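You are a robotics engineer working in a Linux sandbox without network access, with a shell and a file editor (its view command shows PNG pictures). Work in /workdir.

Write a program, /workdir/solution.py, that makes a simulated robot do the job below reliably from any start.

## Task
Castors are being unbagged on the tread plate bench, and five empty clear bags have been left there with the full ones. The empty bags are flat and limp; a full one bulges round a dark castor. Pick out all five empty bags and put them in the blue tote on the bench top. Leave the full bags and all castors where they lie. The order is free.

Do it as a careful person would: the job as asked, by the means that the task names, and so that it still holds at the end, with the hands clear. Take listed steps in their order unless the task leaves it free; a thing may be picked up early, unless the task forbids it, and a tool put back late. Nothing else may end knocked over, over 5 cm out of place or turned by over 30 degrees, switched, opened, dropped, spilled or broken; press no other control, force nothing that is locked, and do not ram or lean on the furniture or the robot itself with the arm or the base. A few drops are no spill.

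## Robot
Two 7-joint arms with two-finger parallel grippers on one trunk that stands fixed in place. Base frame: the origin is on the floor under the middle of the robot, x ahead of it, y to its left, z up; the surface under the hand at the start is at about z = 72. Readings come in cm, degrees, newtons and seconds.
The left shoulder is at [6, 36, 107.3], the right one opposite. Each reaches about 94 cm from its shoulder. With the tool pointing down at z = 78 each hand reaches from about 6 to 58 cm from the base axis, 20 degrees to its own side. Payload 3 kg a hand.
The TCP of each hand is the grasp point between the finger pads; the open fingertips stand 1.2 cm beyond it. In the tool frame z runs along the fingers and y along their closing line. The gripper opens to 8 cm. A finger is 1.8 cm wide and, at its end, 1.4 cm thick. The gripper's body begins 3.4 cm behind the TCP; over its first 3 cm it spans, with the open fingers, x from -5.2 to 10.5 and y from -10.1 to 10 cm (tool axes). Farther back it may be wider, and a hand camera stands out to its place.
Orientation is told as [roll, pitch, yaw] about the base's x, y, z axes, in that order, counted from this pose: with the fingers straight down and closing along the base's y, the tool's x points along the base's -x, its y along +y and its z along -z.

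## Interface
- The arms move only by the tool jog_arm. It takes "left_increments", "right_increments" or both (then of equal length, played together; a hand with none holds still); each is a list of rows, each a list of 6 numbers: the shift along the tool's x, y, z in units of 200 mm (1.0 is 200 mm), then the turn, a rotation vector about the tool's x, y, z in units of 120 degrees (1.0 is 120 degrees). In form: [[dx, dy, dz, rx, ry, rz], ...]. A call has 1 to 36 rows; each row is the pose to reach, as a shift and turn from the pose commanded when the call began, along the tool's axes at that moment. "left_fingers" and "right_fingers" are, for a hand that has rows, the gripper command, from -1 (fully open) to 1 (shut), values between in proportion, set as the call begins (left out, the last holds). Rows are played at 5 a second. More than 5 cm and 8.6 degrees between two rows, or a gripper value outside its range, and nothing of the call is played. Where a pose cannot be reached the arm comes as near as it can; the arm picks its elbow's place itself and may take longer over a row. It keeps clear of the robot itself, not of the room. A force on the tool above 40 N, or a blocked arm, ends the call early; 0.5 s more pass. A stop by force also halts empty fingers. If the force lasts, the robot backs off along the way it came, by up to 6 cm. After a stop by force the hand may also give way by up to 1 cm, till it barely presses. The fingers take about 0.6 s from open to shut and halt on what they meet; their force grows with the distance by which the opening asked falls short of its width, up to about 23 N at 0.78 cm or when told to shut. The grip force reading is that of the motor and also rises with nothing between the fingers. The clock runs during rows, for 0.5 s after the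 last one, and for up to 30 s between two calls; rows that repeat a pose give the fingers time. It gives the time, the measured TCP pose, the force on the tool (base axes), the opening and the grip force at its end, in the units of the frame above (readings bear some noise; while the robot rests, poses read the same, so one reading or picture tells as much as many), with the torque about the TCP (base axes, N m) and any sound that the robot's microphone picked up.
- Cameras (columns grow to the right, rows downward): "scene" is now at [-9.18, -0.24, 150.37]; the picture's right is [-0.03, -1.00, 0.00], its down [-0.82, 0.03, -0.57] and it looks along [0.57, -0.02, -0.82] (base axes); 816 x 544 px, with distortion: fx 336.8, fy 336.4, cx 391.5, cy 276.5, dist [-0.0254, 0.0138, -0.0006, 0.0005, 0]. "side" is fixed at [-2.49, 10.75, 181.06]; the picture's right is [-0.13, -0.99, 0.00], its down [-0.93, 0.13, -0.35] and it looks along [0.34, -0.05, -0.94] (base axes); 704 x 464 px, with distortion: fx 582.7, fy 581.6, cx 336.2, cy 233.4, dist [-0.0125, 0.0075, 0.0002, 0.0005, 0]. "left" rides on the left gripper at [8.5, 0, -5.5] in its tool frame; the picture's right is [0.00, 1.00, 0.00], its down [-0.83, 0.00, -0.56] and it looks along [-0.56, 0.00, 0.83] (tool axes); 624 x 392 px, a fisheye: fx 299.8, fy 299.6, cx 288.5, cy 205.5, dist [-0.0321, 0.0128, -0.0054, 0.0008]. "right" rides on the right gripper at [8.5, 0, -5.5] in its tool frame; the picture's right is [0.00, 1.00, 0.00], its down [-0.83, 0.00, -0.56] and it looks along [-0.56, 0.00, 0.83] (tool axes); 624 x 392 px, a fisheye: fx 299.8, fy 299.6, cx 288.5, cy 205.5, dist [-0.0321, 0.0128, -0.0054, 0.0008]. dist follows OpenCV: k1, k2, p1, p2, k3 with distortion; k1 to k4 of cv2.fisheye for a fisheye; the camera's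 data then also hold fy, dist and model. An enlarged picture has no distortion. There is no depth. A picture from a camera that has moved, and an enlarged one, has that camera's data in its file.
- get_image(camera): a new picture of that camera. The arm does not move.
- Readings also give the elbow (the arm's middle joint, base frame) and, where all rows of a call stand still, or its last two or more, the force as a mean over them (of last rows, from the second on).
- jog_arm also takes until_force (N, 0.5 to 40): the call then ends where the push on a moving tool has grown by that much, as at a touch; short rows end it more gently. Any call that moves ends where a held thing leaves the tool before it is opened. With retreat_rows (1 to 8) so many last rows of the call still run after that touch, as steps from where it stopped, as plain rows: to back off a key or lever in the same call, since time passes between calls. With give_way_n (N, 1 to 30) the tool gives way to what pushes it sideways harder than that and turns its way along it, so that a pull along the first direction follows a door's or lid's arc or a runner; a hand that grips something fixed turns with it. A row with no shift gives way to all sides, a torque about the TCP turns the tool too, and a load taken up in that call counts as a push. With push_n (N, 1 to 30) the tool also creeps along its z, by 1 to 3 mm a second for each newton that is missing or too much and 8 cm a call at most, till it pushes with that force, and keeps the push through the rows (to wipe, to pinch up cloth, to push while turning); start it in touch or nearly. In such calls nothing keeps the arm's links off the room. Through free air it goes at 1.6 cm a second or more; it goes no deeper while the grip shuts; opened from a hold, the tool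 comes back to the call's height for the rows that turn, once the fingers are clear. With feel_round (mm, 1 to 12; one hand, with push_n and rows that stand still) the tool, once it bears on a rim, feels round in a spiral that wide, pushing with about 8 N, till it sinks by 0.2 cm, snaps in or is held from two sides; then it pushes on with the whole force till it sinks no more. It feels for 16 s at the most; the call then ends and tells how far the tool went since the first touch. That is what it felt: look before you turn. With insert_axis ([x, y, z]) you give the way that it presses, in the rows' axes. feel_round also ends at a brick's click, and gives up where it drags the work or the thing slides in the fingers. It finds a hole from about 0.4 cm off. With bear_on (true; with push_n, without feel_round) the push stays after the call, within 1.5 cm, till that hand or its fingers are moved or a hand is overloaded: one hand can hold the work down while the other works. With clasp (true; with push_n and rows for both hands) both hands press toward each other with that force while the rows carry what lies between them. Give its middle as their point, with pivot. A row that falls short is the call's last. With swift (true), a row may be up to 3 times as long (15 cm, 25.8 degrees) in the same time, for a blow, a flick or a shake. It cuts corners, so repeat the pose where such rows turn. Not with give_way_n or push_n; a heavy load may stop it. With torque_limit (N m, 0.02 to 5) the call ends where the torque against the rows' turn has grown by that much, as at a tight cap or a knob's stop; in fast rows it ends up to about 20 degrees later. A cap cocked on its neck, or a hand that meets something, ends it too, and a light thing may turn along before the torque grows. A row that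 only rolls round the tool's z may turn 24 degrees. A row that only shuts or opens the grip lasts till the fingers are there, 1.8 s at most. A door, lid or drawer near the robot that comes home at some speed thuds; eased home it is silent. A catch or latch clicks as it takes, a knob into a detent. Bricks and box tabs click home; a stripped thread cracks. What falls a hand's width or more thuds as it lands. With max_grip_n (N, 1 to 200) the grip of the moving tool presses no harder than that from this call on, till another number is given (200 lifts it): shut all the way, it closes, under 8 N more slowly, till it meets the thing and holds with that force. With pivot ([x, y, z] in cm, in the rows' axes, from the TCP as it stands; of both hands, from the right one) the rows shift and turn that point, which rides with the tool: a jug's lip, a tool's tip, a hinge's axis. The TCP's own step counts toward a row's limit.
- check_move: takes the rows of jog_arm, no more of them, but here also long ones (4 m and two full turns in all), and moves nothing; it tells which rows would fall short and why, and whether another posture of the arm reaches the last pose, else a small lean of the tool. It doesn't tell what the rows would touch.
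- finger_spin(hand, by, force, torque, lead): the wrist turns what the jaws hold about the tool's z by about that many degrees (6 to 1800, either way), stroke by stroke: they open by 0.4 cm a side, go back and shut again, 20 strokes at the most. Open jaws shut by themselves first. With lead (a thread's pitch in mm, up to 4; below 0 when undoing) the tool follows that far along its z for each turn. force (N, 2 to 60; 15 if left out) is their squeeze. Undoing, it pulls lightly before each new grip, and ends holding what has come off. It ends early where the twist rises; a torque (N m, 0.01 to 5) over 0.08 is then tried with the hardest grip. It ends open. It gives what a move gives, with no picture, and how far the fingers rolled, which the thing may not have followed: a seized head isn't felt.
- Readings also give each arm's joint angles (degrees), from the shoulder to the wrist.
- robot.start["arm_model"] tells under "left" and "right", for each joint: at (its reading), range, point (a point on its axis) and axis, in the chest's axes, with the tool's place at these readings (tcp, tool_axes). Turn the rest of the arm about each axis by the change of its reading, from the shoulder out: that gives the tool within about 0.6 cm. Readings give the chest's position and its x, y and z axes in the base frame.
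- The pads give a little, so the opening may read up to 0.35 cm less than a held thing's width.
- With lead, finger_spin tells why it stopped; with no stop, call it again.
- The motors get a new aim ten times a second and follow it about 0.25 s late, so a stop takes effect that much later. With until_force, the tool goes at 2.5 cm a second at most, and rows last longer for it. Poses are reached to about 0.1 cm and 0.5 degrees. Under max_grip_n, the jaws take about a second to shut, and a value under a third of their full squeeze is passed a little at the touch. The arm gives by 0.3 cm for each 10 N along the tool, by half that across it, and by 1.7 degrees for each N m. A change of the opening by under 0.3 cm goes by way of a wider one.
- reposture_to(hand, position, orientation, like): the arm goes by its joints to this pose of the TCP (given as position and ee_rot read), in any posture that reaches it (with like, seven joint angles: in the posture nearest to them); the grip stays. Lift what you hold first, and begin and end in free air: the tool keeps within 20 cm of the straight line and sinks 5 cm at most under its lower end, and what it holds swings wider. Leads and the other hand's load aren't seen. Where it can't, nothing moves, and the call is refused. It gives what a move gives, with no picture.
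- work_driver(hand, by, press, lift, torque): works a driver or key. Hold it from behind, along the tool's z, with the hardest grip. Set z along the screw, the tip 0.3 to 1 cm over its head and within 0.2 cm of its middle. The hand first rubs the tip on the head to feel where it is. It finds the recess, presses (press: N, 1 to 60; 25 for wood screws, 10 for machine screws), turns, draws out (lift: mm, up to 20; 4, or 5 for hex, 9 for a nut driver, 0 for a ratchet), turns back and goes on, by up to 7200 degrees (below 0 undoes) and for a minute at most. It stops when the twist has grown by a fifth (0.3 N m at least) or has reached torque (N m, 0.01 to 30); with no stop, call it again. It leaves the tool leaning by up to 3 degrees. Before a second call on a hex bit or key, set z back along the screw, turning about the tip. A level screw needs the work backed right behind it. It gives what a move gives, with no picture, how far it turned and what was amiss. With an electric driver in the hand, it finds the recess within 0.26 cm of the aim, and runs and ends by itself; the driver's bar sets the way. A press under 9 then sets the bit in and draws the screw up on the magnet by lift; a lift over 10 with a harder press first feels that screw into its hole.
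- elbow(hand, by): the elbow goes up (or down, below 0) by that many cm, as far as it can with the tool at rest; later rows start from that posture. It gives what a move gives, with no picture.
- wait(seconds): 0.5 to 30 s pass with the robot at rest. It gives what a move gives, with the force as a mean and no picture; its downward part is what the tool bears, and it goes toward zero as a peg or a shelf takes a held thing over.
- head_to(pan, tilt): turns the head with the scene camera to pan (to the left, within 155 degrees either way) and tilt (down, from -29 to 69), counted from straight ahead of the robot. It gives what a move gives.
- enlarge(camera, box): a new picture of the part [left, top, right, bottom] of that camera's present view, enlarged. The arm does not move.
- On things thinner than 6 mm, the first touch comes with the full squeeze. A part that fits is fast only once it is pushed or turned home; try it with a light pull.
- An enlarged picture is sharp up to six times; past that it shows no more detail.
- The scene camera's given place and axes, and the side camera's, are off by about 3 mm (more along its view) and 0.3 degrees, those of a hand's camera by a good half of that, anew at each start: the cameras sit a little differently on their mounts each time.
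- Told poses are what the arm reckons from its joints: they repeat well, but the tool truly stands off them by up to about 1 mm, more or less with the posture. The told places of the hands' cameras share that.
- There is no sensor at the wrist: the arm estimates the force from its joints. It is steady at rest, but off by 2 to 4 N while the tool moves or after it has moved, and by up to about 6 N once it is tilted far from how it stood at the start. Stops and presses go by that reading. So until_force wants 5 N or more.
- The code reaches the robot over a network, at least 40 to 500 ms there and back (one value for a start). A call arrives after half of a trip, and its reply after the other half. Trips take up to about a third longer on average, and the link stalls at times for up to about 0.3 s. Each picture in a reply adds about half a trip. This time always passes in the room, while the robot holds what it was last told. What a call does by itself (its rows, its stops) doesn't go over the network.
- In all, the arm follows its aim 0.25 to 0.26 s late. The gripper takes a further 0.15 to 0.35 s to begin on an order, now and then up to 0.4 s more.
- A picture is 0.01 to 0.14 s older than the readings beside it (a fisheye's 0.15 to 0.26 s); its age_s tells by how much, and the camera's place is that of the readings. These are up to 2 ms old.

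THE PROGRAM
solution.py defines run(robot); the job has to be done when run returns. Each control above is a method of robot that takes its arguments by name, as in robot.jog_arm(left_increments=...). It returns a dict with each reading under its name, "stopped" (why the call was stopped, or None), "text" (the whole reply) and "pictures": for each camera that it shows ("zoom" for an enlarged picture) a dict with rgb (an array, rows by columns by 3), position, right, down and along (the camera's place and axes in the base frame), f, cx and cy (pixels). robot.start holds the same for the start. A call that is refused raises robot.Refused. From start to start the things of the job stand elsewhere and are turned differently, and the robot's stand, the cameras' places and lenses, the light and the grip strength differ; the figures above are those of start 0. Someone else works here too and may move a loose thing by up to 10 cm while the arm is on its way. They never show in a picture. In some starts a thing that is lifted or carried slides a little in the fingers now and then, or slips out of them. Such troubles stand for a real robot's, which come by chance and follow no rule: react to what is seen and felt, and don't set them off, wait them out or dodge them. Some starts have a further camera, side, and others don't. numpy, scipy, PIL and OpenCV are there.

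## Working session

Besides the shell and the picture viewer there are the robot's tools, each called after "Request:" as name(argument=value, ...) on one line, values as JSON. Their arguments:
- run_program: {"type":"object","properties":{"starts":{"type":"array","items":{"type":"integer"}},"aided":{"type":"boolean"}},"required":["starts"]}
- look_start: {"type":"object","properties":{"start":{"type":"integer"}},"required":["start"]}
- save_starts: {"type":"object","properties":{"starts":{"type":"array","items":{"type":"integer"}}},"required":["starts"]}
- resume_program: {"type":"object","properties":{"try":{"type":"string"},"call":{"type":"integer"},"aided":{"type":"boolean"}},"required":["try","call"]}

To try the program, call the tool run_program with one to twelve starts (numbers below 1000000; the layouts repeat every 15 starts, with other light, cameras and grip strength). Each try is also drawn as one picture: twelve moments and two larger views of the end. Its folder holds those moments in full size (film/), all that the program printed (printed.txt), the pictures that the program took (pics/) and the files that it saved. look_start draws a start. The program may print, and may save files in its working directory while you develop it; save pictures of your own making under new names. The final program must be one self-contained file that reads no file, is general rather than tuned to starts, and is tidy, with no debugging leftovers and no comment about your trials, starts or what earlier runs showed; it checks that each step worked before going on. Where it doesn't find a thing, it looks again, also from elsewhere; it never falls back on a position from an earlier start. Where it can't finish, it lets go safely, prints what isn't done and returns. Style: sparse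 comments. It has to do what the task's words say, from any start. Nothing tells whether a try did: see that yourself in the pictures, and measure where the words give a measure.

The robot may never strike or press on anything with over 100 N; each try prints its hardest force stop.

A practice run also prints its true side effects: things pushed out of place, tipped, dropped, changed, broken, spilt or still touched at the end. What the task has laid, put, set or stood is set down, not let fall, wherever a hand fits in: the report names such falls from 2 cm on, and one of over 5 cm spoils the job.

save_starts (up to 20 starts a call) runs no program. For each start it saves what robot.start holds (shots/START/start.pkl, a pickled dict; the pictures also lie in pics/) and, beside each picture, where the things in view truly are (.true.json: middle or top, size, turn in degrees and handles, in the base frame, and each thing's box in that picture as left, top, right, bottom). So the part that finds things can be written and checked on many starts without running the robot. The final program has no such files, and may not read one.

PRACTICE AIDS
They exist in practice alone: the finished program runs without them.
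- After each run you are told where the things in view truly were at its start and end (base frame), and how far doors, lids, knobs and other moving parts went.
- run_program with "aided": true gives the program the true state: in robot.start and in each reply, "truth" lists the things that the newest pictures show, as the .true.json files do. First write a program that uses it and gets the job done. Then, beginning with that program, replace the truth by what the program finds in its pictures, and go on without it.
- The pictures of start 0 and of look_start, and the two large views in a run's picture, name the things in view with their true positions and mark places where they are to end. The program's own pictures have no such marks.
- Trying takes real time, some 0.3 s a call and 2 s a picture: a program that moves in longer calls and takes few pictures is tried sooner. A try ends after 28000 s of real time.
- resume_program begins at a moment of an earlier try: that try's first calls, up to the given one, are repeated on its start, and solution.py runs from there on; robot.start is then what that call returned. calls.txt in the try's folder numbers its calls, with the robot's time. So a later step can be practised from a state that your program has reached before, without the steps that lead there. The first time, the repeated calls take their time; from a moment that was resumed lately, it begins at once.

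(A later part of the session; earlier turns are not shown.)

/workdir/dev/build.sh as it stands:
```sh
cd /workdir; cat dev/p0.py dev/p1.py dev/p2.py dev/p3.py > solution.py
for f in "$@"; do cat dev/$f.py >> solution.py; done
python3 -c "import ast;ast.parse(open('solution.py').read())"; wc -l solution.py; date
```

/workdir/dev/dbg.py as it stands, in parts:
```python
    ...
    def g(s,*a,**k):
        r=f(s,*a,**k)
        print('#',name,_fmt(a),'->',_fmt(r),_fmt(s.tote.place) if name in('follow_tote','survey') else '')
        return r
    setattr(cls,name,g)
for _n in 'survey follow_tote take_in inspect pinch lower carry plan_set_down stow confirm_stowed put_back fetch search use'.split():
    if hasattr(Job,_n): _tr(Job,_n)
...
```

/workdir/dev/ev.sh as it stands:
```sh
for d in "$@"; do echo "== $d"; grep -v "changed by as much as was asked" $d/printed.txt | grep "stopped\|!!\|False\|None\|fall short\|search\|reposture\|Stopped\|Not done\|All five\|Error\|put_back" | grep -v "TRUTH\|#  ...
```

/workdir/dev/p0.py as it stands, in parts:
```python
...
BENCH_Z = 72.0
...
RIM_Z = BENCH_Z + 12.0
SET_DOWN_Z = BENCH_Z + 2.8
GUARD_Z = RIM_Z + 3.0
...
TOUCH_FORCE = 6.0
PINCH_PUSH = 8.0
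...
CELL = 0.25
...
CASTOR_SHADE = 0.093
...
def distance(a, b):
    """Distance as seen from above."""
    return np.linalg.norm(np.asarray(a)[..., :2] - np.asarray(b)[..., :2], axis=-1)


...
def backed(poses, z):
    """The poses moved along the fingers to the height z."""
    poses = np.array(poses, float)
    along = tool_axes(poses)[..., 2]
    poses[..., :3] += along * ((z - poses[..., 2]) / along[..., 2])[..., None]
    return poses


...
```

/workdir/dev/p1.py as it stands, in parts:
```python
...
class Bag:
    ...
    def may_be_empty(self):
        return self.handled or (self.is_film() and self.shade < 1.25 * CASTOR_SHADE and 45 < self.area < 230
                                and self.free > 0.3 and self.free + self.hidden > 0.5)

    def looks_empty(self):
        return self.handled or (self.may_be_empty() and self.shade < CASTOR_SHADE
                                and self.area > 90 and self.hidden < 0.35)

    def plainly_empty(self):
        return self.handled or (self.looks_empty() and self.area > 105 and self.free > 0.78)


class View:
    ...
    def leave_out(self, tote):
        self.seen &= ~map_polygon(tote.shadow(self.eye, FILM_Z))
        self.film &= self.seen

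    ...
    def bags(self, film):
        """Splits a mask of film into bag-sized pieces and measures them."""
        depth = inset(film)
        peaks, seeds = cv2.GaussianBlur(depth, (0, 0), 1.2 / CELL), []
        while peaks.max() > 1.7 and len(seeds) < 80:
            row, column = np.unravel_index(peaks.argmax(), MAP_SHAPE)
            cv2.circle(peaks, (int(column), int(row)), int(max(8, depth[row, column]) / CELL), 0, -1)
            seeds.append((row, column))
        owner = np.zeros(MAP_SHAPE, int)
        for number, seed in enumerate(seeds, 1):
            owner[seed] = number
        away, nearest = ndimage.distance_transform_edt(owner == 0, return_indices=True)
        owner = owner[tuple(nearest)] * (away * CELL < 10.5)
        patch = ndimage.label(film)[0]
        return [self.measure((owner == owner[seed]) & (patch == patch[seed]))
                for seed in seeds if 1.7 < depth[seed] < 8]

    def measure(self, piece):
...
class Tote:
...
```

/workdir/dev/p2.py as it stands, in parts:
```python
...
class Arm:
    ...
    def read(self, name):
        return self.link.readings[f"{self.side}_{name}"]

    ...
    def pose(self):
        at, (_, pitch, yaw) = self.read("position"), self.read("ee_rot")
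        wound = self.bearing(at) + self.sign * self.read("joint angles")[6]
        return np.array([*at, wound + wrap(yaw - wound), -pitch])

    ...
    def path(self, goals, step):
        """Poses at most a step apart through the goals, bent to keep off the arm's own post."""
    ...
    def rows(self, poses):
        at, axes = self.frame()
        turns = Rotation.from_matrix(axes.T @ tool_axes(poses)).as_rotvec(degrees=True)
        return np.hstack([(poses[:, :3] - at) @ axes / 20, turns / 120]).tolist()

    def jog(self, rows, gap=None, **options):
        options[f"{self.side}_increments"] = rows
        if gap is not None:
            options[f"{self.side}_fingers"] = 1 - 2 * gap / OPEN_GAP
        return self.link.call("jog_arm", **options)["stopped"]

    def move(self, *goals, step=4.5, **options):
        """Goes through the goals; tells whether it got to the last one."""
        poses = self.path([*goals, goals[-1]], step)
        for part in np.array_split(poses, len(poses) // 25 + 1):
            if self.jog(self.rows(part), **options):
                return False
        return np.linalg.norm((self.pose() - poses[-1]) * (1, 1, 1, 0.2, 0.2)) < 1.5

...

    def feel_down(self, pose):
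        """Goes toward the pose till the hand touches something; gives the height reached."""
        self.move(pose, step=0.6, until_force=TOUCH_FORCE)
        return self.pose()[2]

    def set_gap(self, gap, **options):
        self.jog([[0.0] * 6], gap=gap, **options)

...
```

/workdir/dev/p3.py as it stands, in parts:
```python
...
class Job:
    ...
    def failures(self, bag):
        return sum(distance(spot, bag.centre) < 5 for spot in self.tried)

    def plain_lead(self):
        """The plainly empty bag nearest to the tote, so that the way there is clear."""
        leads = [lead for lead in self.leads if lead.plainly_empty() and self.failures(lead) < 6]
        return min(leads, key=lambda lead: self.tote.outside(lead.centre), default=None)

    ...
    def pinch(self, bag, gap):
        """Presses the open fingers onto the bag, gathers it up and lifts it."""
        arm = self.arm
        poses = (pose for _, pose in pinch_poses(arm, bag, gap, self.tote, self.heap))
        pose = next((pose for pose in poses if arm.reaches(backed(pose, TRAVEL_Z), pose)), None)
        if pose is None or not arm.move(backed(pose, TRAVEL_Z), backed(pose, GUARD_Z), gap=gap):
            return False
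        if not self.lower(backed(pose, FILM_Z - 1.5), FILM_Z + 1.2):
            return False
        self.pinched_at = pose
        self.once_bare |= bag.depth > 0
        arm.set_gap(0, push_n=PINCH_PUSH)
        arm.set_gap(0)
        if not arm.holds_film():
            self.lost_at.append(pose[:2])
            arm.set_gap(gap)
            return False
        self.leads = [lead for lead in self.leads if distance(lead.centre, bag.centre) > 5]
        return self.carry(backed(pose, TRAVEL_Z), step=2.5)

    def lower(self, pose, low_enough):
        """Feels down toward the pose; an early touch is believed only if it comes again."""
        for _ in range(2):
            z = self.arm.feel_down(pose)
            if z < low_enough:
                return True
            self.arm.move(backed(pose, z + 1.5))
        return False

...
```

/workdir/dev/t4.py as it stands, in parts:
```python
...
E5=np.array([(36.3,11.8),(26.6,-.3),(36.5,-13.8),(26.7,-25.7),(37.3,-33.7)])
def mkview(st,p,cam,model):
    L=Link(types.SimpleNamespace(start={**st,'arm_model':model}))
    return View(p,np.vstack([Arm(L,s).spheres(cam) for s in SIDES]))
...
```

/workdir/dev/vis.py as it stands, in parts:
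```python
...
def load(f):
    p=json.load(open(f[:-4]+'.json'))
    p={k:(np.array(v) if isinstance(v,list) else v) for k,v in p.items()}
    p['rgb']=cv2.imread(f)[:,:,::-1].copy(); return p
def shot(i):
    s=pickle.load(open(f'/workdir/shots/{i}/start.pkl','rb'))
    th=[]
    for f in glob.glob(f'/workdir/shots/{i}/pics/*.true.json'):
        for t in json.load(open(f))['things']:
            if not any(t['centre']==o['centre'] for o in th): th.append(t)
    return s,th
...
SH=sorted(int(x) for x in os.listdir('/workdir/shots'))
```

View /workdir/dev/g.png

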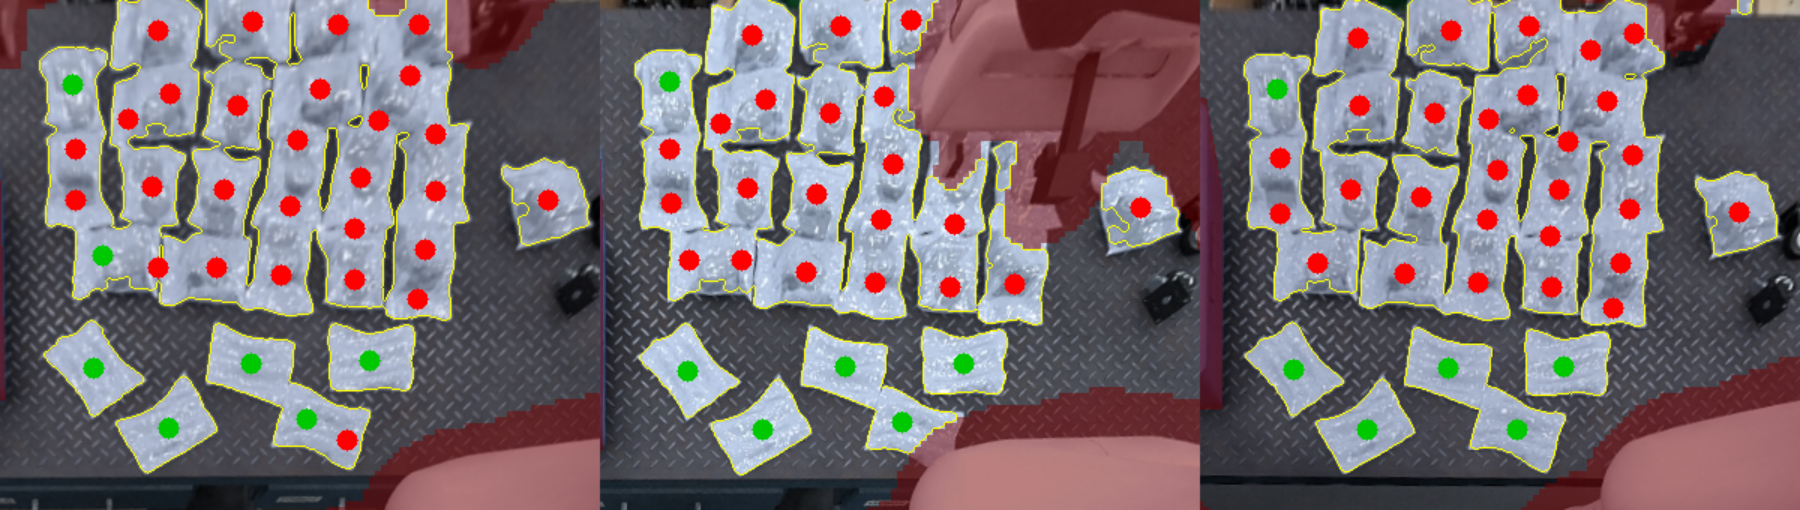

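```bash
cd /workdir && python3 - <<'E'
import re
def sub(f,a,b):
    s=open(f).read(); assert s.count(a)==1,(f,a,s.count(a)); open(f,'w').write(s.replace(a,b))
sub('dev/p1.py','''        return [self.measure((owner == owner[seed]) & (patch == patch[seed]))
                for seed in seeds if 1.7 < depth[seed] < 8]
''','''        pieces = {}
        for seed in (seed for seed in seeds if 1.7 < depth[seed] < 8):
            piece = (owner == owner[seed]) & (patch == patch[seed])
            # Two small neighbours are the halves of one bag.
            half = next((other for other in pieces if patch[other] == patch[seed] and distance(other, seed) * CELL < 11
                         and (pieces[other] | piece).sum() * CELL ** 2 < 170), seed)
            pieces[half] = piece | pieces.get(half, False)
        return [self.measure(piece) for piece in pieces.values()]
''')
sub('dev/p1.py','''    def plainly_empty(self):''','''    def likely_empty(self):
        return self.may_be_empty() and self.shade < 0.65 * CASTOR_SHADE and self.free + self.hidden > 0.88

    def plainly_empty(self):''')
sub('dev/p2.py','''    def feel_down(self, pose):
        """Goes toward the pose till the hand touches something; gives the height reached."""
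        self.move(pose, step=0.6, until_force=TOUCH_FORCE)
        return self.pose()[2]
''','''    def feel_down(self, pose):
        """Goes toward the pose, slowly near the bench, till the hand touches something; gives its height."""
        near = backed(pose, max(pose[2], CREEP_Z))
        if self.move(near, step=0.6, until_force=TOUCH_FORCE) and pose[2] < CREEP_Z:
            self.move(pose, step=0.13, until_force=TOUCH_FORCE)
        return self.pose()[2]
''')
sub('dev/p0.py','SET_DOWN_Z =','CREEP_Z = BENCH_Z + 2.2\nSET_DOWN_Z =')
sub('dev/p3.py','''        arm.set_gap(0, push_n=PINCH_PUSH)
        arm.set_gap(0)
''','''        self.gather()
''')
sub('dev/p3.py','''    def lower(self, pose''','''    def gather(self):
        self.arm.set_gap(0, push_n=PINCH_PUSH)

    def lower(self, pose''')
sub('dev/p3.py','''        leads = [lead for lead in self.leads if lead.plainly_empty() and self.failures(lead) < 6]
''','''        leads = ([lead for lead in self.leads if lead.plainly_empty() and self.failures(lead) < 6]
                 or [lead for lead in self.leads if lead.likely_empty() and not self.failures(lead)])
''')
s=open('dev/dbg.py').read()
s=s.replace("'survey follow_tote","'gather survey follow_tote")
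open('dev/dbg.py','w').write(s)
E
cat > dev/x1.py <<'E'

_K=[None]
def gather(self):
    arm=self.arm
    if _K[0] is None: _K[0]=int(abs(self.link.robot.start['left_position'][0])*100)
    _K[0]+=1; v='ABCD'[_K[0]%4]
    if v=='A': arm.set_gap(0)
    if v=='B':
        p=arm.pose(); p[2]+=0.12; arm.jog(arm.rows(p[None])); arm.set_gap(0)
    if v=='C': arm.set_gap(0,push_n=5)
    if v=='D':
        p=arm.pose(); p[2]+=0.3; arm.jog(arm.rows(p[None])); arm.set_gap(0)
    print('VARIANT',v,'lean %.0f'%arm.pose()[4],'gap',arm.read('finger_gap'),arm.read('grip_force'),'z',arm.pose()[2],(self.link.readings['stopped'] or '')[:90])
    if arm.read('finger_gap')>.5: arm.set_gap(0)
Job.gather=gather
E
sh dev/build.sh x1 dbg; python3 dev/t7.py 2>&1 | grep -v "^   " | cut -c1-1500
```

```text
883 solution.py
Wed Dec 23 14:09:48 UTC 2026
0 plain true 5 false [] doubtful 3
1 plain true 3 false [] doubtful 4 | 2 plain true 4 false [] doubtful 4 | 3 plain true 5 false [] doubtful 1 | 4 plain true 5 false [] doubtful 1 | 5 plain true 5 false [] doubtful 8 | 6 plain true 4 false [] doubtful 2 | 7 plain true 5 false [] doubtful 3 | 8 plain true 5 false [] doubtful 1 | 9 plain true 3 false [] doubtful 4
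10 plain true 5 false [] doubtful 1
11 plain true 5 false [] doubtful 4 | 12 plain true 5 false [] doubtful 4 | 13 plain true 5 false [] doubtful 3
14 plain true 5 false [] doubtful 0 | 15 plain true 5 false [] doubtful 4 | 16 plain true 4 false [] doubtful 3 | 17 plain true 4 false [] doubtful 7 | 18 plain true 4 false [] doubtful 3 | 19 plain true 5 false [] doubtful 2 | 20 plain true 5 false [] doubtful 5 | 21 plain true 4 false [] doubtful 4 | 22 plain true 5 false [] doubtful 3 | 23 plain true 5 false [] doubtful 2 | 24 plain true 1 false [] doubtful 2 | 25 plain true 5 false [] doubtful 1 | 26 plain true 5 false [] doubtful 5 | 27 plain true 4 false [] doubtful 3 | 28 plain true 5 false [] doubtful 4 | 29 plain true 4 false [] doubtful 3 | 32 plain true 4 false [] doubtful 5 | 33 plain true 5 false [] doubtful 1 | 35 plain true 4 false [] doubtful 5 | 38 plain true 4 false [] doubtful 4 | 42 plain true 4 false [] doubtful 6 | 
```

Request:
run_program(starts=[6,24,2,8,1,3,5,4], aided=true)

```text
start 6: the program ran to its end; ended at 235 s after 110 calls; force stops 0; side effects: none; picture: runs/007_start6/film.png
truly, at the start (base frame, cm): leftmost empty polythene bag of the heap middle [36.3, 61.8, 73.0]; blue tote middle [47.0, 91.4, 78.0], turned 92.0 degrees; empty polythene bag middle [26.6, 49.7, 72.9]; empty polythene bag middle [36.5, 36.2, 73.0]; empty polythene bag middle [26.7, 24.3, 72.9]; frontmost empty polythene bag of the heap middle [37.3, 16.3, 73.1]; bagged castor middle [51.0, 45.5, 74.5], turned -5.0 degrees; full polythene bag middle [51.4, 43.9, 74.0]; castor fork middle [51.3, 43.5, 74.0], turned to -1.2 degrees (shut 0.0, open 360.0); castor wheel middle [52.1, 41.6, 73.6], turned to -0.0 degrees (shut 0.0,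 open 360.0); castor out of the front left bag of the heap middle [53.1, 54.0, 74.5], turned 176.0 degrees; bagged castor middle [50.0, 7.8, 74.5], turned 90.0 degrees; full polythene bag middle [51.3, 8.2, 74.0]; castor fork middle [52.8, 55.9, 74.0], turned to -1.6 degrees (shut 0.0, open 360.0); castor fork middle [52.0, 8.3, 74.0], turned to -1.5 degrees (shut 0.0, open 360.0); front left full polythene bag of the heap middle [53.1, 58.3, 74.1]
truly, at the end (base frame, cm): leftmost empty polythene bag of the heap middle [46.2, 95.0, 72.8]; blue tote middle [47.0, 91.4, 78.0], turned 92.0 degrees; empty polythene bag middle [58.1, 88.9, 73.5]; empty polythene bag middle [49.8, 95.8, 73.5]; empty polythene bag middle [46.3, 92.8, 74.5]; frontmost empty polythene bag of the heap middle [52.2, 94.2, 75.0]; left open welder voltage knob middle [20.9, -60.3, 78.5], turned to 0.0 degrees (shut 0.0, open 270.0)
truly, parts that move: castor fork turns from 0 (shut) to 360 (open) degrees: -1.2 at the start, -1.2 to -1.2 on the way, -1.2 at the end; castor wheel turns from 0 (shut) to 360 (open) degrees: -0 at the start, -0 to -0 on the way, -0 at the end; castor fork turns from 0 (shut) to 360 (open) degrees: -1.6 at the start, -1.6 to -1.6 on the way, -1.6 at the end; castor fork turns from 0 (shut) to 360 (open) degrees: -1.5 at the start, -1.5 to -1.5 on the way, -1.5 at the end; castor wheel turns from 0 (shut) to 360 (open) degrees: -0 at the start, -0 to -0 on the way, -0 at the end; castor wheel turns from 0 (shut) to 360 (open) degrees: -0.1 at the start, -0.1 to -0.1 on the way, -0.1 at the end; tool drawer slides from 0 (shut) to 340 (open) mm: 0 at the start, 0 to 0 on the way, 0 at the end; castor fork turns from 0 (shut) to 360 (open) degrees: -1.9 at the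 start, -1.9 to -1.9 on the way, -1.9 at the end

start 24: the program ran to its end; ended at 232 s after 99 calls; force stops 0; side effects: none; picture: runs/007_start24/film.png
truly, at the start (base frame, cm): leftmost empty polythene bag of the heap middle [36.3, 51.8, 73.0]; blue tote middle [35.7, 80.2, 78.0], turned 84.0 degrees; empty polythene bag middle [26.6, 39.7, 72.9]; empty polythene bag middle [36.5, 26.2, 73.0]; empty polythene bag middle [26.7, 14.4, 72.9]; frontmost empty polythene bag of the heap middle [37.3, 6.3, 73.1]; castor wheel middle [49.6, 8.3, 73.6], turned to -0.4 degrees (shut 0.0, open 360.0); bagged castor middle [50.0, -2.2, 74.5], turned 90.0 degrees; front-row full polythene bag second from the right middle [52.3, 9.4, 74.0]; castor fork middle [51.4, 9.3, 74.0], turned to -2.6 degrees (shut 0.0, open 360.0); castor out of the front-row bag second from the ri middle [53.3, 9.8, 74.5], turned -89.0 degrees; full polythene bag middle [51.3, -1.8, 74.0]; front left full polythene bag of the heap middle [53.0, 48.3, 74.1]; castor fork middle [52.0, -1.7, 74.0], turned to -1.5 degrees (shut 0.0, open 360.0); castor fork middle [52.8, 45.9, 74.0], turned to -1.6 degrees (shut 0.0, open 360.0); castor out of the front left bag of the heap middle [53.1, 44.0, 74.5], turned 176.0 degrees
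truly, at the end (base frame, cm): leftmost empty polythene bag of the heap middle [43.6, 82.2, 73.6]; blue tote middle [35.7, 80.2, 78.0], turned 84.0 degrees; empty polythene bag middle [44.4, 81.5, 74.8]; empty polythene bag middle [27.2, 81.3, 74.3]; empty polythene bag middle [24.8, 83.9, 73.2]; frontmost empty polythene bag of the heap middle [46.7, 85.2, 73.5]; left open welder voltage knob middle [20.9, -70.3, 78.5], turned to 0.0 degrees (shut 0.0, open 270.0); left open welder feed lever middle [35.3, -62.6, 79.1], turned to 0.0 degrees (shut 0.0, open 75.0); left open welder pressure arm middle [30.8, -61.7, 75.9], turned to 0.5 degrees (shut 0.0, open 40.0)
truly, parts that move: castor wheel turns from 0 (shut) to 360 (open) degrees: -0.4 at the start, -0.4 to -0.1 on the way, -0.1 at the end; castor fork turns from 0 (shut) to 360 (open) degrees: -2.6 at the start, -2.6 to -2.6 on the way, -2.6 at the end; castor fork turns from 0 (shut) to 360 (open) degrees: -1.5 at the start, -1.5 to -1.5 on the way, -1.5 at the end; castor fork turns from 0 (shut) to 360 (open) degrees: -1.6 at the start, -1.6 to -1.6 on the way, -1.6 at the end; castor fork turns from 0 (shut) to 360 (open) degrees: -1.2 at the start, -1.2 to -1.2 on the way, -1.2 at the end; castor fork turns from 0 (shut) to 360 (open) degrees: -1.9 at the start, -1.9 to -1.9 on the way, -1.9 at the end; castor wheel turns from 0 (shut) to 360 (open) degrees: -0.4 at the start, -0.4 to -0.4 on the way, -0.4 at the end; castor wheel turns from 0 (shut) to 360 (open) degrees: -0 at the start, -0 to -0 on the way, -0 at the end

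start 2: the program ran to its end; ended at 246 s after 119 calls; force stops 1, the hardest at 40 N; side effects: none; picture: runs/007_start2/film.png
truly, at the start (base frame, cm): leftmost empty polythene bag of the heap middle [41.3, -3.2, 73.0]; blue tote middle [47.2, 24.7, 78.0], turned -90.0 degrees; empty polythene bag middle [31.6, -15.3, 72.9]; empty polythene bag middle [41.5, -28.8, 73.0]; empty polythene bag middle [31.7, -40.7, 72.9]; frontmost empty polythene bag of the heap middle [42.3, -48.7, 73.1]; full polythene bag middle [57.1, -33.9, 74.0]; castor wheel middle [57.6, -34.9, 73.6], turned to -0.0 degrees (shut 0.0, open 360.0); full polythene bag middle [56.4, -21.1, 74.0]; castor fork middle [59.5, -34.2, 74.0], turned to -2.2 degrees (shut 0.0, open 360.0); castor fork middle [56.3, -21.5, 74.0], turned to -1.2 degrees (shut 0.0, open 360.0); bagged castor middle [56.0, -19.5, 74.5], turned -5.0 degrees; castor wheel middle [57.0, -23.4, 73.6], turned to -0.0 degrees (shut 0.0, open 360.0); bagged castor middle [61.5, -33.8, 74.5], turned -95.0 degrees; front-row full polythene bag second from the right middle [57.2, -45.6, 74.0]; castor wheel middle [54.6, -46.7, 73.6], turned to -0.4 degrees (shut 0.0, open 360.0)
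truly, at the end (base frame, cm): leftmost empty polythene bag of the heap middle [39.9, 29.5, 72.9]; blue tote middle [47.2, 24.7, 78.0], turned -90.0 degrees; empty polythene bag middle [49.8, 28.4, 73.3]; empty polythene bag middle [35.0, 26.1, 74.4]; empty polythene bag middle [39.0, 30.2, 74.9]; frontmost empty polythene bag of the heap middle [51.6, 25.2, 74.4]
truly, parts that move: castor wheel turns from 0 (shut) to 360 (open) degrees: -0 at the start, -0 to -0 on the way, -0 at the end; castor fork turns from 0 (shut) to 360 (open) degrees: -2.2 at the start, -2.2 to -2.2 on the way, -2.2 at the end; castor fork turns from 0 (shut) to 360 (open) degrees: -1.2 at the start, -1.2 to -1.2 on the way, -1.2 at the end; castor wheel turns from 0 (shut) to 360 (open) degrees: -0 at the start, -0 to -0 on the way, -0 at the end; castor wheel turns from 0 (shut) to 360 (open) degrees: -0.4 at the start, -0.4 to -0.4 on the way, -0.4 at the end; castor wheel turns from 0 (shut) to 360 (open) degrees: -0.1 at the start, -0.1 to -0.1 on the way, -0.1 at the end; castor fork turns from 0 (shut) to 360 (open) degrees: -1.6 at the start, -1.6 to -1.6 on the way, -1.6 at the end; tool drawer slides from 0 (shut) to 340 (open) mm: 0 at the start, 0 to 0 on the way, 0 at the end

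start 8: the program ran to its end; ended at 237 s after 116 calls; force stops 1, the hardest at 40 N; side effects: none; picture: runs/007_start8/film.png
truly, at the start (base frame, cm): leftmost empty polythene bag of the heap middle [36.3, 61.8, 73.0]; blue tote middle [36.3, 90.9, 78.0], turned 93.0 degrees; empty polythene bag middle [26.6, 49.7, 72.9]; empty polythene bag middle [36.5, 36.2, 73.0]; empty polythene bag middle [26.7, 24.3, 72.9]; frontmost empty polythene bag of the heap middle [37.3, 16.3, 73.1]; bagged castor middle [50.0, 7.8, 74.5], turned 90.0 degrees; full polythene bag middle [51.3, 8.2, 74.0]; castor fork middle [52.0, 8.3, 74.0], turned to -1.5 degrees (shut 0.0, open 360.0); castor wheel middle [53.8, 9.2, 73.6], turned to -0.1 degrees (shut 0.0, open 360.0); castor wheel middle [49.6, 18.3, 73.6], turned to -0.4 degrees (shut 0.0, open 360.0); front-row full polythene bag second from the right middle [52.3, 19.4, 74.0]; castor fork middle [51.4, 19.2, 74.0], turned to -2.6 degrees (shut 0.0, open 360.0); castor out of the front-row bag second from the ri middle [53.3, 19.8, 74.5], turned -89.0 degrees; near brake castor middle [46.7, -16.7, 74.5], turned 30.0 degrees; near brake castor pedal middle [50.0, -15.8, 73.6], turned to 0.0 degrees (shut 0.0, open 24.0)
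truly, at the end (base frame, cm): leftmost empty polythene bag of the heap middle [28.2, 94.5, 73.2]; blue tote middle [36.3, 90.9, 78.0], turned 93.0 degrees; empty polythene bag middle [38.4, 96.6, 73.1]; empty polythene bag middle [48.1, 94.3, 74.0]; empty polythene bag middle [39.5, 92.6, 73.9]; frontmost empty polythene bag of the heap middle [34.4, 95.5, 74.8]; left open welder voltage knob middle [20.9, -60.3, 78.5], turned to 0.0 degrees (shut 0.0, open 270.0); left open welder feed lever middle [35.3, -52.6, 79.1], turned to 0.0 degrees (shut 0.0, open 75.0); right open welder feed lever middle [39.3, -77.7, 79.1], turned to 0.0 degrees (shut 0.0, open 75.0)
truly, parts that move: castor fork turns from 0 (shut) to 360 (open) degrees: -1.5 at the start, -1.5 to -1.5 on the way, -1.5 at the end; castor wheel turns from 0 (shut) to 360 (open) degrees: -0.1 at the start, -0.1 to -0.1 on the way, -0.1 at the end; castor wheel turns from 0 (shut) to 360 (open) degrees: -0.4 at the start, -0.4 to -0.4 on the way, -0.4 at the end; castor fork turns from 0 (shut) to 360 (open) degrees: -2.6 at the start, -2.6 to -2.6 on the way, -2.6 at the end; near brake castor pedal turns from 0 (shut) to 24 (open) degrees: 0 at the start, 0 to 0 on the way, 0 at the end; left open welder feed lever turns from 0 (shut) to 75 (open) degrees: 0 at the start, 0 to 0 on the way, 0 at the end; castor wheel turns from 0 (shut) to 360 (open) degrees: -0.1 at the start, -0.1 to -0.1 on the way, -0.1 at the end; castor fork turns from 0 (shut) to 360 (open) degrees: -1.6 at the start, -1.6 to -1.6 on the way, -1.6 at the end

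start 1: the program ran to its end; ended at 268 s after 117 calls; force stops 0; side effects: none; picture: runs/007_start1/film.png
truly, at the start (base frame, cm): leftmost empty polythene bag of the heap middle [36.3, 1.8, 73.0]; blue tote middle [44.7, 28.0, 78.0], turned -90.0 degrees; empty polythene bag middle [26.6, -10.3, 72.9]; empty polythene bag middle [36.5, -23.8, 73.0]; empty polythene bag middle [26.7, -35.6, 72.9]; frontmost empty polythene bag of the heap middle [37.3, -43.7, 73.1]; bagged castor middle [64.8, 4.2, 74.5], turned 92.0 degrees; full polythene bag middle [66.1, 4.6, 74.2]; castor fork middle [66.7, 4.7, 74.0], turned to -1.9 degrees (shut 0.0, open 360.0); castor wheel middle [68.6, 5.7, 73.6], turned to -0.1 degrees (shut 0.0, open 360.0); full polythene bag middle [81.6, 5.2, 74.0]; castor wheel middle [79.1, 4.0, 73.6], turned to -0.0 degrees (shut 0.0, open 360.0); castor fork middle [80.9, 5.0, 74.0], turned to -1.7 degrees (shut 0.0, open 360.0); bagged castor middle [82.7, 5.7, 74.5], turned -85.0 degrees; bagged castor middle [67.4, -7.1, 74.5], turned -89.0 degrees; front left full polythene bag of the heap middle [53.0, -1.7, 74.1]
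truly, at the end (base frame, cm): leftmost empty polythene bag of the heap middle [32.7, 29.7, 73.1]; blue tote middle [44.7, 28.0, 78.0], turned -90.0 degrees; empty polythene bag middle [32.2, 29.4, 74.1]; empty polythene bag middle [46.2, 33.7, 73.2]; empty polythene bag middle [51.0, 31.2, 74.3]; frontmost empty polythene bag of the heap middle [41.3, 33.7, 75.0]
truly, parts that move: castor fork turns from 0 (shut) to 360 (open) degrees: -1.9 at the start, -1.9 to -1.9 on the way, -1.9 at the end; castor wheel turns from 0 (shut) to 360 (open) degrees: -0.1 at the start, -0.1 to -0.1 on the way, -0.1 at the end; castor wheel turns from 0 (shut) to 360 (open) degrees: -0 at the start, -0 to -0 on the way, -0 at the end; castor fork turns from 0 (shut) to 360 (open) degrees: -1.7 at the start, -1.7 to -1.7 on the way, -1.7 at the end; castor fork turns from 0 (shut) to 360 (open) degrees: -2.2 at the start, -2.2 to -2.2 on the way, -2.2 at the end; castor wheel turns from 0 (shut) to 360 (open) degrees: -0 at the start, -0 to -0 on the way, -0 at the end; castor fork turns from 0 (shut) to 360 (open) degrees: -2.6 at the start, -2.6 to -2.6 on the way, -2.6 at the end; castor wheel turns from 0 (shut) to 360 (open) degrees: -0.4 at the start, -0.4 to -0.4 on the way, -0.4 at the end

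start 3: the program ran to its end; ended at 226 s after 98 calls; force stops 0; side effects: none; picture: runs/007_start3/film.png
truly, at the start (base frame, cm): leftmost empty polythene bag of the heap middle [36.3, 41.8, 73.0]; blue tote middle [48.7, 68.0, 78.0], turned -90.0 degrees; empty polythene bag middle [26.6, 29.7, 72.9]; empty polythene bag middle [36.5, 16.2, 73.0]; empty polythene bag middle [26.7, 4.3, 72.9]; frontmost empty polythene bag of the heap middle [37.3, -3.7, 73.1]; full polythene bag middle [52.1, 11.1, 74.0]; front-row full polythene bag second from the right middle [52.3, -0.6, 74.0]; castor fork middle [51.4, -0.8, 74.0], turned to -2.6 degrees (shut 0.0, open 360.0); castor out of the front-row bag second from the ri middle [53.3, -0.2, 74.5], turned -89.0 degrees; castor wheel middle [49.6, -1.7, 73.6], turned to -0.4 degrees (shut 0.0, open 360.0); castor wheel middle [52.6, 10.1, 73.6], turned to -0.0 degrees (shut 0.0, open 360.0); castor fork middle [54.5, 10.8, 74.0], turned to -2.2 degrees (shut 0.0, open 360.0); bagged castor middle [56.5, 11.2, 74.5], turned -95.0 degrees; castor wheel middle [52.1, 21.6, 73.6], turned to -0.0 degrees (shut 0.0, open 360.0); full polythene bag middle [51.4, 23.9, 74.0]
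truly, at the end (base frame, cm): leftmost empty polythene bag of the heap middle [40.5, 72.6, 73.2]; blue tote middle [48.7, 68.0, 78.0], turned -90.0 degrees; empty polythene bag middle [52.7, 71.2, 73.2]; empty polythene bag middle [61.7, 68.7, 73.4]; empty polythene bag middle [43.7, 69.6, 74.2]; frontmost empty polythene bag of the heap middle [53.4, 72.4, 74.6]; left open welder feed lever middle [35.3, -72.6, 79.1], turned to 0.0 degrees (shut 0.0, open 75.0); left open welder voltage knob middle [20.9, -80.3, 78.5], turned to 0.0 degrees (shut 0.0, open 270.0); left open welder pressure arm middle [30.8, -71.8, 75.9], turned to 0.5 degrees (shut 0.0, open 40.0)
truly, parts that move: castor fork turns from 0 (shut) to 360 (open) degrees: -2.6 at the start, -2.6 to -2.6 on the way, -2.6 at the end; castor wheel turns from 0 (shut) to 360 (open) degrees: -0.4 at the start, -0.4 to -0.4 on the way, -0.4 at the end; castor wheel turns from 0 (shut) to 360 (open) degrees: -0 at the start, -0 to -0 on the way, -0 at the end; castor fork turns from 0 (shut) to 360 (open) degrees: -2.2 at the start, -2.2 to -2.2 on the way, -2.2 at the end; castor wheel turns from 0 (shut) to 360 (open) degrees: -0 at the start, -0 to -0 on the way, -0 at the end; castor wheel turns from 0 (shut) to 360 (open) degrees: -0.1 at the start, -0.1 to -0.1 on the way, -0.1 at the end; castor fork turns from 0 (shut) to 360 (open) degrees: -1.6 at the start, -1.6 to -1.6 on the way, -1.6 at the end; castor fork turns from 0 (shut) to 360 (open) degrees: -1.2 at the start, -1.2 to -1.2 on the way, -1.2 at the end

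start 5: the program ran to its end; ended at 246 s after 101 calls; force stops 0; side effects: none; picture: runs/007_start5/film.png
truly, at the start (base frame, cm): leftmost empty polythene bag of the heap middle [41.3, -3.2, 73.0]; blue tote middle [37.9, 23.0, 78.0], turned -90.0 degrees; empty polythene bag middle [31.6, -15.3, 72.9]; empty polythene bag middle [41.5, -28.8, 73.0]; empty polythene bag middle [31.7, -40.6, 72.9]; frontmost empty polythene bag of the heap middle [42.3, -48.7, 73.1]; front left full polythene bag of the heap middle [58.0, -6.7, 74.1]; castor wheel middle [57.0, -7.2, 73.6], turned to -0.1 degrees (shut 0.0, open 360.0); castor fork middle [57.8, -9.1, 74.0], turned to -1.6 degrees (shut 0.0, open 360.0); castor out of the front left bag of the heap middle [58.1, -11.0, 74.5], turned 176.0 degrees
truly, at the end (base frame, cm): leftmost empty polythene bag of the heap middle [35.6, 27.3, 73.0]; blue tote middle [37.9, 23.0, 78.0], turned -90.0 degrees; empty polythene bag middle [42.5, 29.0, 73.4]; empty polythene bag middle [34.8, 26.3, 74.4]; empty polythene bag middle [47.7, 28.0, 74.3]; frontmost empty polythene bag of the heap middle [40.3, 27.8, 75.1]
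truly, parts that move: castor wheel turns from 0 (shut) to 360 (open) degrees: -0.1 at the start, -0.1 to -0.1 on the way, -0.1 at the end; castor fork turns from 0 (shut) to 360 (open) degrees: -1.6 at the start, -1.6 to -1.6 on the way, -1.6 at the end; castor wheel turns from 0 (shut) to 360 (open) degrees: -0.1 at the start, -0.1 to -0.1 on the way, -0.1 at the end; castor fork turns from 0 (shut) to 360 (open) degrees: -1.6 at the start, -1.6 to -1.6 on the way, -1.6 at the end; castor fork turns from 0 (shut) to 360 (open) degrees: -1.2 at the start, -1.2 to -1.2 on the way, -1.2 at the end; castor wheel turns from 0 (shut) to 360 (open) degrees: -0 at the start, -0 to -0 on the way, -0 at the end; tool drawer slides from 0 (shut) to 340 (open) mm: 0 at the start, 0 to 0 on the way, 0 at the end; castor wheel turns from 0 (shut) to 360 (open) degrees: -0 at the start, -0 to -0 on the way, -0 at the end

start 4: the program ran to its end; ended at 225 s after 94 calls; force stops 0; side effects: none; picture: runs/007_start4/film.png
truly, at the start (base frame, cm): leftmost empty polythene bag of the heap middle [71.3, -33.2, 73.0]; blue tote middle [68.6, -7.0, 78.0], turned -90.0 degrees; empty polythene bag middle [61.6, -45.3, 72.9]; empty polythene bag middle [71.5, -58.8, 73.0]; empty polythene bag middle [61.7, -70.7, 72.9]; frontmost empty polythene bag of the heap middle [72.3, -78.7, 73.1]
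truly, at the end (base frame, cm): leftmost empty polythene bag of the heap middle [63.1, -2.0, 73.2]; blue tote middle [68.6, -7.0, 78.0], turned -90.0 degrees; empty polythene bag middle [68.2, -2.0, 73.5]; empty polythene bag middle [78.6, -5.8, 73.2]; empty polythene bag middle [63.9, -5.8, 74.3]; frontmost empty polythene bag of the heap middle [73.4, -2.7, 74.5]
truly, parts that move: castor wheel turns from 0 (shut) to 360 (open) degrees: -0.1 at the start, -0.1 to -0.1 on the way, -0.1 at the end; castor fork turns from 0 (shut) to 360 (open) degrees: -1.6 at the start, -1.6 to -1.6 on the way, -1.6 at the end; castor fork turns from 0 (shut) to 360 (open) degrees: -1.2 at the start, -1.2 to -1.2 on the way, -1.2 at the end; castor wheel turns from 0 (shut) to 360 (open) degrees: -0 at the start, -0 to -0 on the way, -0 at the end; tool drawer slides from 0 (shut) to 340 (open) mm: 0 at the start, 0 to 0 on the way, 0 at the end; castor wheel turns from 0 (shut) to 360 (open) degrees: -0.4 at the start, -0.4 to -0.4 on the way, -0.4 at the end; castor wheel turns from 0 (shut) to 360 (open) degrees: -0.1 at the start, -0.1 to -0.1 on the way, -0.1 at the end; castor fork turns from 0 (shut) to 360 (open) degrees: -1.6 at the start, -1.6 to -1.6 on the way, -1.6 at the end
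```

```bash
cd /workdir; grep -H VARIANT runs/007_*/printed.txt | sed 's/runs.007_start//; s/.printed.txt:VARIANT//' | sort -k2,2 -s | cut -c1-130; W=200 sh dev/ev.sh runs/007_* | grep -v VARIANT
```

```text
1 A lean -8 gap 0.0 21.9 z 73.46 
1 A lean -36 gap 0.18 27.8 z 73.67 
2 A lean -0 gap 0.18 21.2 z 73.4 
2 A lean 0 gap 0.2 3.4 z 73.38 
24 A lean 0 gap 0.17 35.9 z 73.37 
3 A lean 0 gap 0.18 28.2 z 73.4 
4 A lean -0 gap 0.17 23.8 z 73.39 
5 A lean -22 gap 0.16 33.3 z 73.57 
6 A lean -30 gap 0.19 5.9 z 73.64 
8 A lean -30 gap 0.18 37.4 z 73.68 
1 B lean -8 gap 0.0 0.1 z 73.59 
2 B lean -8 gap 0.0 16.0 z 73.61 
2 B lean -15 gap 0.16 21.3 z 73.68 
24 B lean -8 gap 0.2 13.4 z 73.57 
3 B lean -0 gap 0.18 27.9 z 73.51 
4 B lean 0 gap 0.15 22.3 z 73.48 
5 B lean -0 gap 0.16 33.4 z 73.49 
5 B lean -0 gap 0.18 4.8 z 73.47 
6 B lean 0 gap 0.19 31.9 z 73.45 
6 B lean -30 gap 0.16 31.8 z 73.74 
8 B lean 0 gap 0.18 37.0 z 73.49 
8 B lean -8 gap 0.18 36.9 z 73.6 
1 C lean 0 gap 0.2 28.1 z 73.35 
1 C lean -8 gap 0.16 27.6 z 73.46 
2 C lean -8 gap 0.2 21.1 z 73.45 
2 C lean -22 gap 1.52 0.5 z 73.62 stopped in row 1 (right hand): the force on the tool passed its limit at 40 N (the reading
24 C lean -8 gap 0.17 35.8 z 73.45 
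3 C lean 0 gap 0.16 28.2 z 73.36 
3 C lean 0 gap 0.18 28.3 z 73.37 
4 C lean 0 gap 0.19 3.9 z 73.37 
4 C lean 15 gap 0.19 23.8 z 73.53 
5 C lean -8 gap 0.18 33.1 z 73.46 
6 C lean -8 gap 0.16 32.2 z 73.42 
6 C lean 0 gap 0.19 31.8 z 73.31 
8 C lean -22 gap 0.14 35.5 z 73.61 stopped in row 1 (left hand): the force on the tool passed its limit at 40 N (the readings
8 C lean 0 gap 0.18 37.0 z 73.35 
1 D lean -8 gap 0.16 28.4 z 73.76 
1 D lean -8 gap 0.16 28.6 z 73.79 
2 D lean 0 gap 0.0 13.8 z 73.67 
24 D lean -15 gap 0.15 35.2 z 73.79 
24 D lean -36 gap 0.2 36.0 z 73.93 
3 D lean -36 gap 0.18 28.2 z 73.91 
4 D lean -0 gap 0.17 23.7 z 73.66 
5 D lean -0 gap 0.18 32.6 z 73.63 
6 D lean -22 gap 0.0 25.0 z 73.87 
8 D lean -8 gap 0.07 0.1 z 73.76 
== runs/007_start1
# gather [] -> None 
# gather [] -> None 
# gather [] -> None 
# pinch [Bag(36.6,-23.8 a134 ang75 s0.049 t1.09 f0.90 h0.00 P), 5.5] -> False 
# fetch [Bag(36.5,-23.8 a133 ang75 s0.041 t1.08 f0.90 h0.00 P)] -> False 
# gather [] -> None 
# pinch [Bag(36.8,-24.3 a128 ang73 s0.040 t1.09 f0.89 h0.00 P), 7.0] -> False 
# fetch [Bag(37.0,-23.8 a119 ang73 s0.046 t1.09 f0.89 h0.00 P)] -> False 
# gather [] -> None 
# gather [] -> None 
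# gather [] -> None 
# put_back [] -> None 
All five empty bags are in the tote.
== runs/007_start2
# gather [] -> None 
# gather [] -> None 
# pinch [Bag(31.4,-15.6 a132 ang122 s0.015 t1.09 f1.00 h0.00 P), 5.5] -> False 
# fetch [Bag(30.8,-14.7 a141 ang122 s0.020 t1.08 f1.00 h0.00 P)] -> False 
# gather [] -> None 
# gather [] -> None 
# pinch [Bag(41.5,-28.8 a137 ang76 s0.032 t1.09 f0.90 h0.00 P), 5.5] -> False 
# fetch [Bag(41.7,-29.2 a142 ang75 s0.046 t1.09 f0.86 h0.14 P)] -> False 
# gather [] -> None 
# gather [] -> None 
 104 jog_arm {'push_n': 5, 'right': 1, 'right_fingers': 1.0} (4s) t217.1 [31.85, -41.37, 73.62] [0.0, 21.8, 18.2] F[0.1, -0.2, -1.2] gap 1.52/0.5 stopped in row 1 (right hand): the force on the tool p
# gather [] -> None 
# put_back [] -> None 
All five empty bags are in the tote.
== runs/007_start24
# gather [] -> None 
# gather [] -> None 
# inspect [Bag(75.9,76.4 a72 ang52 s0.003 t1.04 f0.78 h0.22), 5.5] -> None 
# fetch [Bag(75.9,76.4 a72 ang52 s0.003 t1.04 f0.78 h0.22)] -> False 
# gather [] -> None 
# gather [] -> None 
# gather [] -> None 
# put_back [] -> None 
All five empty bags are in the tote.
== runs/007_start3
# gather [] -> None 
# gather [] -> None 
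# gather [] -> None 
# gather [] -> None 
 68 check_move {'left': 14} (3s) left hand would fall short: row 11, 12, 13, 14 (row 11: joint 2, 7 at its end (1 is at the shoulder); short by 0.8 cm and 47.0 degrees; another posture of the arm reac
# gather [] -> None 
# put_back [] -> None 
All five empty bags are in the tote.
== runs/007_start4
# gather [] -> None 
# gather [] -> None 
# gather [] -> None 
# gather [] -> None 
# gather [] -> None 
# put_back [] -> None 
All five empty bags are in the tote.
== runs/007_start5
# gather [] -> None 
# gather [] -> None 
# gather [] -> None 
# gather [] -> None 
# gather [] -> None 
# inspect [Bag(82.0,21.6 a79 ang51 s0.004 t1.05 f0.79 h0.21), 5.5] -> None 
# fetch [Bag(82.0,21.6 a79 ang51 s0.004 t1.05 f0.79 h0.21)] -> False 
# put_back [] -> None 
All five empty bags are in the tote.
== runs/007_start6
# gather [] -> None 
# gather [] -> None 
# gather [] -> None 
# pinch [Bag(26.3,49.9 a136 ang122 s0.013 t1.08 f1.00 h0.00 P), 5.5] -> False 
# fetch [Bag(26.3,49.6 a132 ang121 s0.022 t1.08 f1.00 h0.00 P)] -> False 
# gather [] -> None 
# gather [] -> None 
# gather [] -> None 
# put_back [] -> None 
All five empty bags are in the tote.
== runs/007_start8
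# gather [] -> None 
 29 jog_arm {'push_n': 5, 'left': 1, 'left_fingers': 1.0} (14s) t57.3 [26.7, 49.69, 73.61] [-0.1, 22.1, 48.4] F[-3.1, -1.5, 3.5] gap 0.14/35.5 stopped in row 1 (left hand): the force on the tool passe
# gather [] -> None 
# gather [] -> None 
# gather [] -> None 
# gather [] -> None 
# gather [] -> None 
# put_back [] -> None 
All five empty bags are in the tote.
```

```bash
cd /workdir && for s in 24 5; do grep -B7 "# inspect \[Bag(\(75.9\|82.0\)" runs/007_start$s/printed.txt | cut -c1-220; done; cat > dev/t9.py <<'E'
import sys; sys.path.insert(0,'dev')
from t4 import *
import glob,os
OFF={0:(0,0),7:(0,0),11:(0,0),1:(0,-10),2:(5,-15),5:(5,-15),12:(5,-15),3:(0,30),4:(35,-45),6:(0,50),8:(0,50),9:(0,40),10:(45,-40),13:(5,-5),14:(40,-40)}
rec=[]
for d in sys.argv[1:]:
    n=int(d.split('start')[1].strip('/')); s,th=shot(n if n in SH else n%15); o=np.array(OFF[n%15]); t=[t for t in th if 'tote' in t['name']][0]
    tote=Tote([*t['centre'][:2],t['yaw']+90])
    L=pickle.load(open(d+'/log.pkl','rb'))
    L=[(0,c,s['pictures'][c],s) for c in('scene','left','right')]+L
    for k,c,p,st in L:
        if p['rgb'].ndim<3: p={**p,'rgb':cv2.imdecode(p['rgb'],1)}
        v=mkview(st,p,c,s['arm_model']); v.leave_out(tote)
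        for b in v.bags(v.film):
            q=b.centre-o
            kind='E' if distance(E5,q).min()<5 else 'paper' if distance(q,(78,38))<7 else 'F' if (44<q[0]<100 and -55<q[1]<26) or distance(q,(62,-60))<9 else 'other'
            b.depth=None
            rec.append((n,k,c,kind,q,np.linalg.norm(v.eye-[*b.centre,73]),dict(b.__dict__),b.may_be_empty(),b.likely_empty(),b.looks_empty(),b.plainly_empty()))
pickle.dump(rec,open('dev/rec2.pkl','wb'))
for r in rec:
    b=r[6]
    if r[3]=='paper' or (r[3]!='E' and (r[8] or r[10] or (r[9] and r[5]<36))):
        print(r[:4],r[4].round(),'d%d a%d s%.3f t%.3f f%.2f h%.2f'%(r[5],b['area'],b['shade'],b['tint'],b['free'],b['hidden']),*[w for w,x in zip(('may','likely','looks','PLAIN'),r[7:]) if x])
E
python3 dev/t9.py runs/007_* runs/006_* > dev/o.txt; grep -v paper dev/o.txt | head -40; grep -c paper dev/o.txt; grep paper dev/o.txt | grep "may" | head -30;  grep paper dev/o.txt | grep -o "a[0-9]\+ s" | sort -n -k1.2 | tail -5
```

```text
# use [left] -> None 
 39 jog_arm {'left': 13, 'left_fingers': -0.375} (5s) t95.9 [59.8, 72.71, 95.06] [-0.4, 15.9, -3.7] F[-1.2, 1.0, -0.9] gap 5.47/0.1 
 40 jog_arm {'left': 12, 'left_fingers': -0.375} (6s) t99.1 [77.74, 63.52, 95.02] [-0.1, 30.2, -77.8] F[1.0, 0.6, -1.2] gap 5.47/0.0 
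 41 get_image {'camera': 'left'} (4s)
 42 get_image {'camera': 'scene'} (3s)
# follow_tote [[V, V]] -> True [36.0, 80.8, -5.6]
# take_in [V] -> [Bag(80.1,55.0 a99 ang4 s0.108 t1.09 f0.37 h0.36), Bag(37.7,52.4 a130 ang38 s0.029 t1.09 f0.73 h0.26)] 
# inspect [Bag(75.9,76.4 a72 ang52 s0.003 t1.04 f0.78 h0.22), 5.5] -> None 
 95 jog_arm {'right': 15} (5s) t232.6 [24.06, -67.18, 120.14] [0.2, -0.3, -59.8] F[-0.8, 0.6, 0.8] gap 8.0/0.0 
# use [left] -> None 
 96 jog_arm {'left': 18, 'left_fingers': -0.375} (4s) t237.1 [76.73, 18.85, 94.97] [0.1, 0.1, 18.0] F[-0.6, 0.7, -0.3] gap 5.5/0.0 
 97 get_image {'camera': 'left'} (4s)
 98 get_image {'camera': 'scene'} (2s)
# follow_tote [[V, V]] -> True [37.7, 23.3, 1.2]
# take_in [V] -> [] 
# inspect [Bag(82.0,21.6 a79 ang51 s0.004 t1.05 f0.79 h0.21), 5.5] -> None 
(10, 100, 'right', 'other') [ 15. -13.] d61 a120 s0.043 t0.993 f0.72 h0.23 may likely looks
(2, 97, 'left', 'other') [47. 90.] d55 a156 s0.047 t1.008 f0.95 h0.00 may likely looks PLAIN
94
(24, 0, 'left', 'paper') [76. 36.] d60 a72 s0.003 t1.042 f0.78 h0.22 may likely
(5, 0, 'left', 'paper') [77. 37.] d68 a79 s0.004 t1.048 f0.79 h0.21 may likely
a94 s
a94 s
a96 s
a96 s
a97 s
```

```bash
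cd /workdir && python3 - <<'E'
import pickle,numpy as np,cv2,glob
R=pickle.load(open('dev/rec2.pkl','rb'))
for kind in('paper','E','F'):
  for near in (True,False):
    S=[r[6] for r in R if r[3]==kind and (r[5]<36)==near and r[6]['area']>(45 if kind=='paper' else 90) and r[6]['hidden']<.35]
    if S: print(kind,near,len(S),*[k+str(np.percentile([b[k] for b in S],[0,2,50,98,100]).round(3).tolist()) for k in('area','shade','tint','free')])
ims=[]
for n,k in((10,100),(2,97)):
  for d in glob.glob(f'runs/00[67]_start{n}'):
    for a,c,p,st in pickle.load(open(d+'/log.pkl','rb')):
        if a==k and c!='scene': ims.append(cv2.imdecode(p['rgb'],1)[:,:,::-1]); print(d,c)
cv2.imwrite('dev/g.png',np.hstack(ims))
E
```

```text
paper True 2 area[84.188, 84.218, 84.938, 85.658, 85.688] shade[0.008, 0.008, 0.02, 0.033, 0.033] tint[1.011, 1.011, 1.012, 1.013, 1.013] free[1.0, 1.0, 1.0, 1.0, 1.0]
paper False 76 area[49.375, 56.781, 86.656, 96.438, 97.625] shade[0.003, 0.004, 0.009, 0.034, 0.053] tint[0.977, 0.985, 1.002, 1.032, 1.048] free[0.65, 0.655, 0.979, 1.0, 1.0]
E True 124 area[90.5, 97.594, 128.281, 144.196, 162.438] shade[0.013, 0.014, 0.042, 0.068, 0.084] tint[1.025, 1.037, 1.087, 1.1, 1.105] free[0.488, 0.51, 0.904, 1.0, 1.0]
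E False 322 area[90.562, 91.141, 133.344, 149.852, 158.0] shade[0.013, 0.018, 0.048, 0.092, 0.104] tint[0.981, 1.042, 1.079, 1.097, 1.104] free[0.542, 0.55, 0.884, 1.0, 1.0]
F True 14 area[90.688, 91.468, 124.844, 163.984, 168.062] shade[0.138, 0.142, 0.183, 0.229, 0.234] tint[1.065, 1.066, 1.078, 1.094, 1.096] free[0.414, 0.415, 0.571, 0.634, 0.637]
F False 2982 area[90.062, 91.351, 124.625, 168.211, 197.438] shade[0.027, 0.071, 0.185, 0.328, 0.384] tint[0.491, 0.984, 1.063, 1.482, 1.586] free[0.0, 0.135, 0.51, 0.81, 1.0]
runs/006_start10 right
runs/006_start2 left
```

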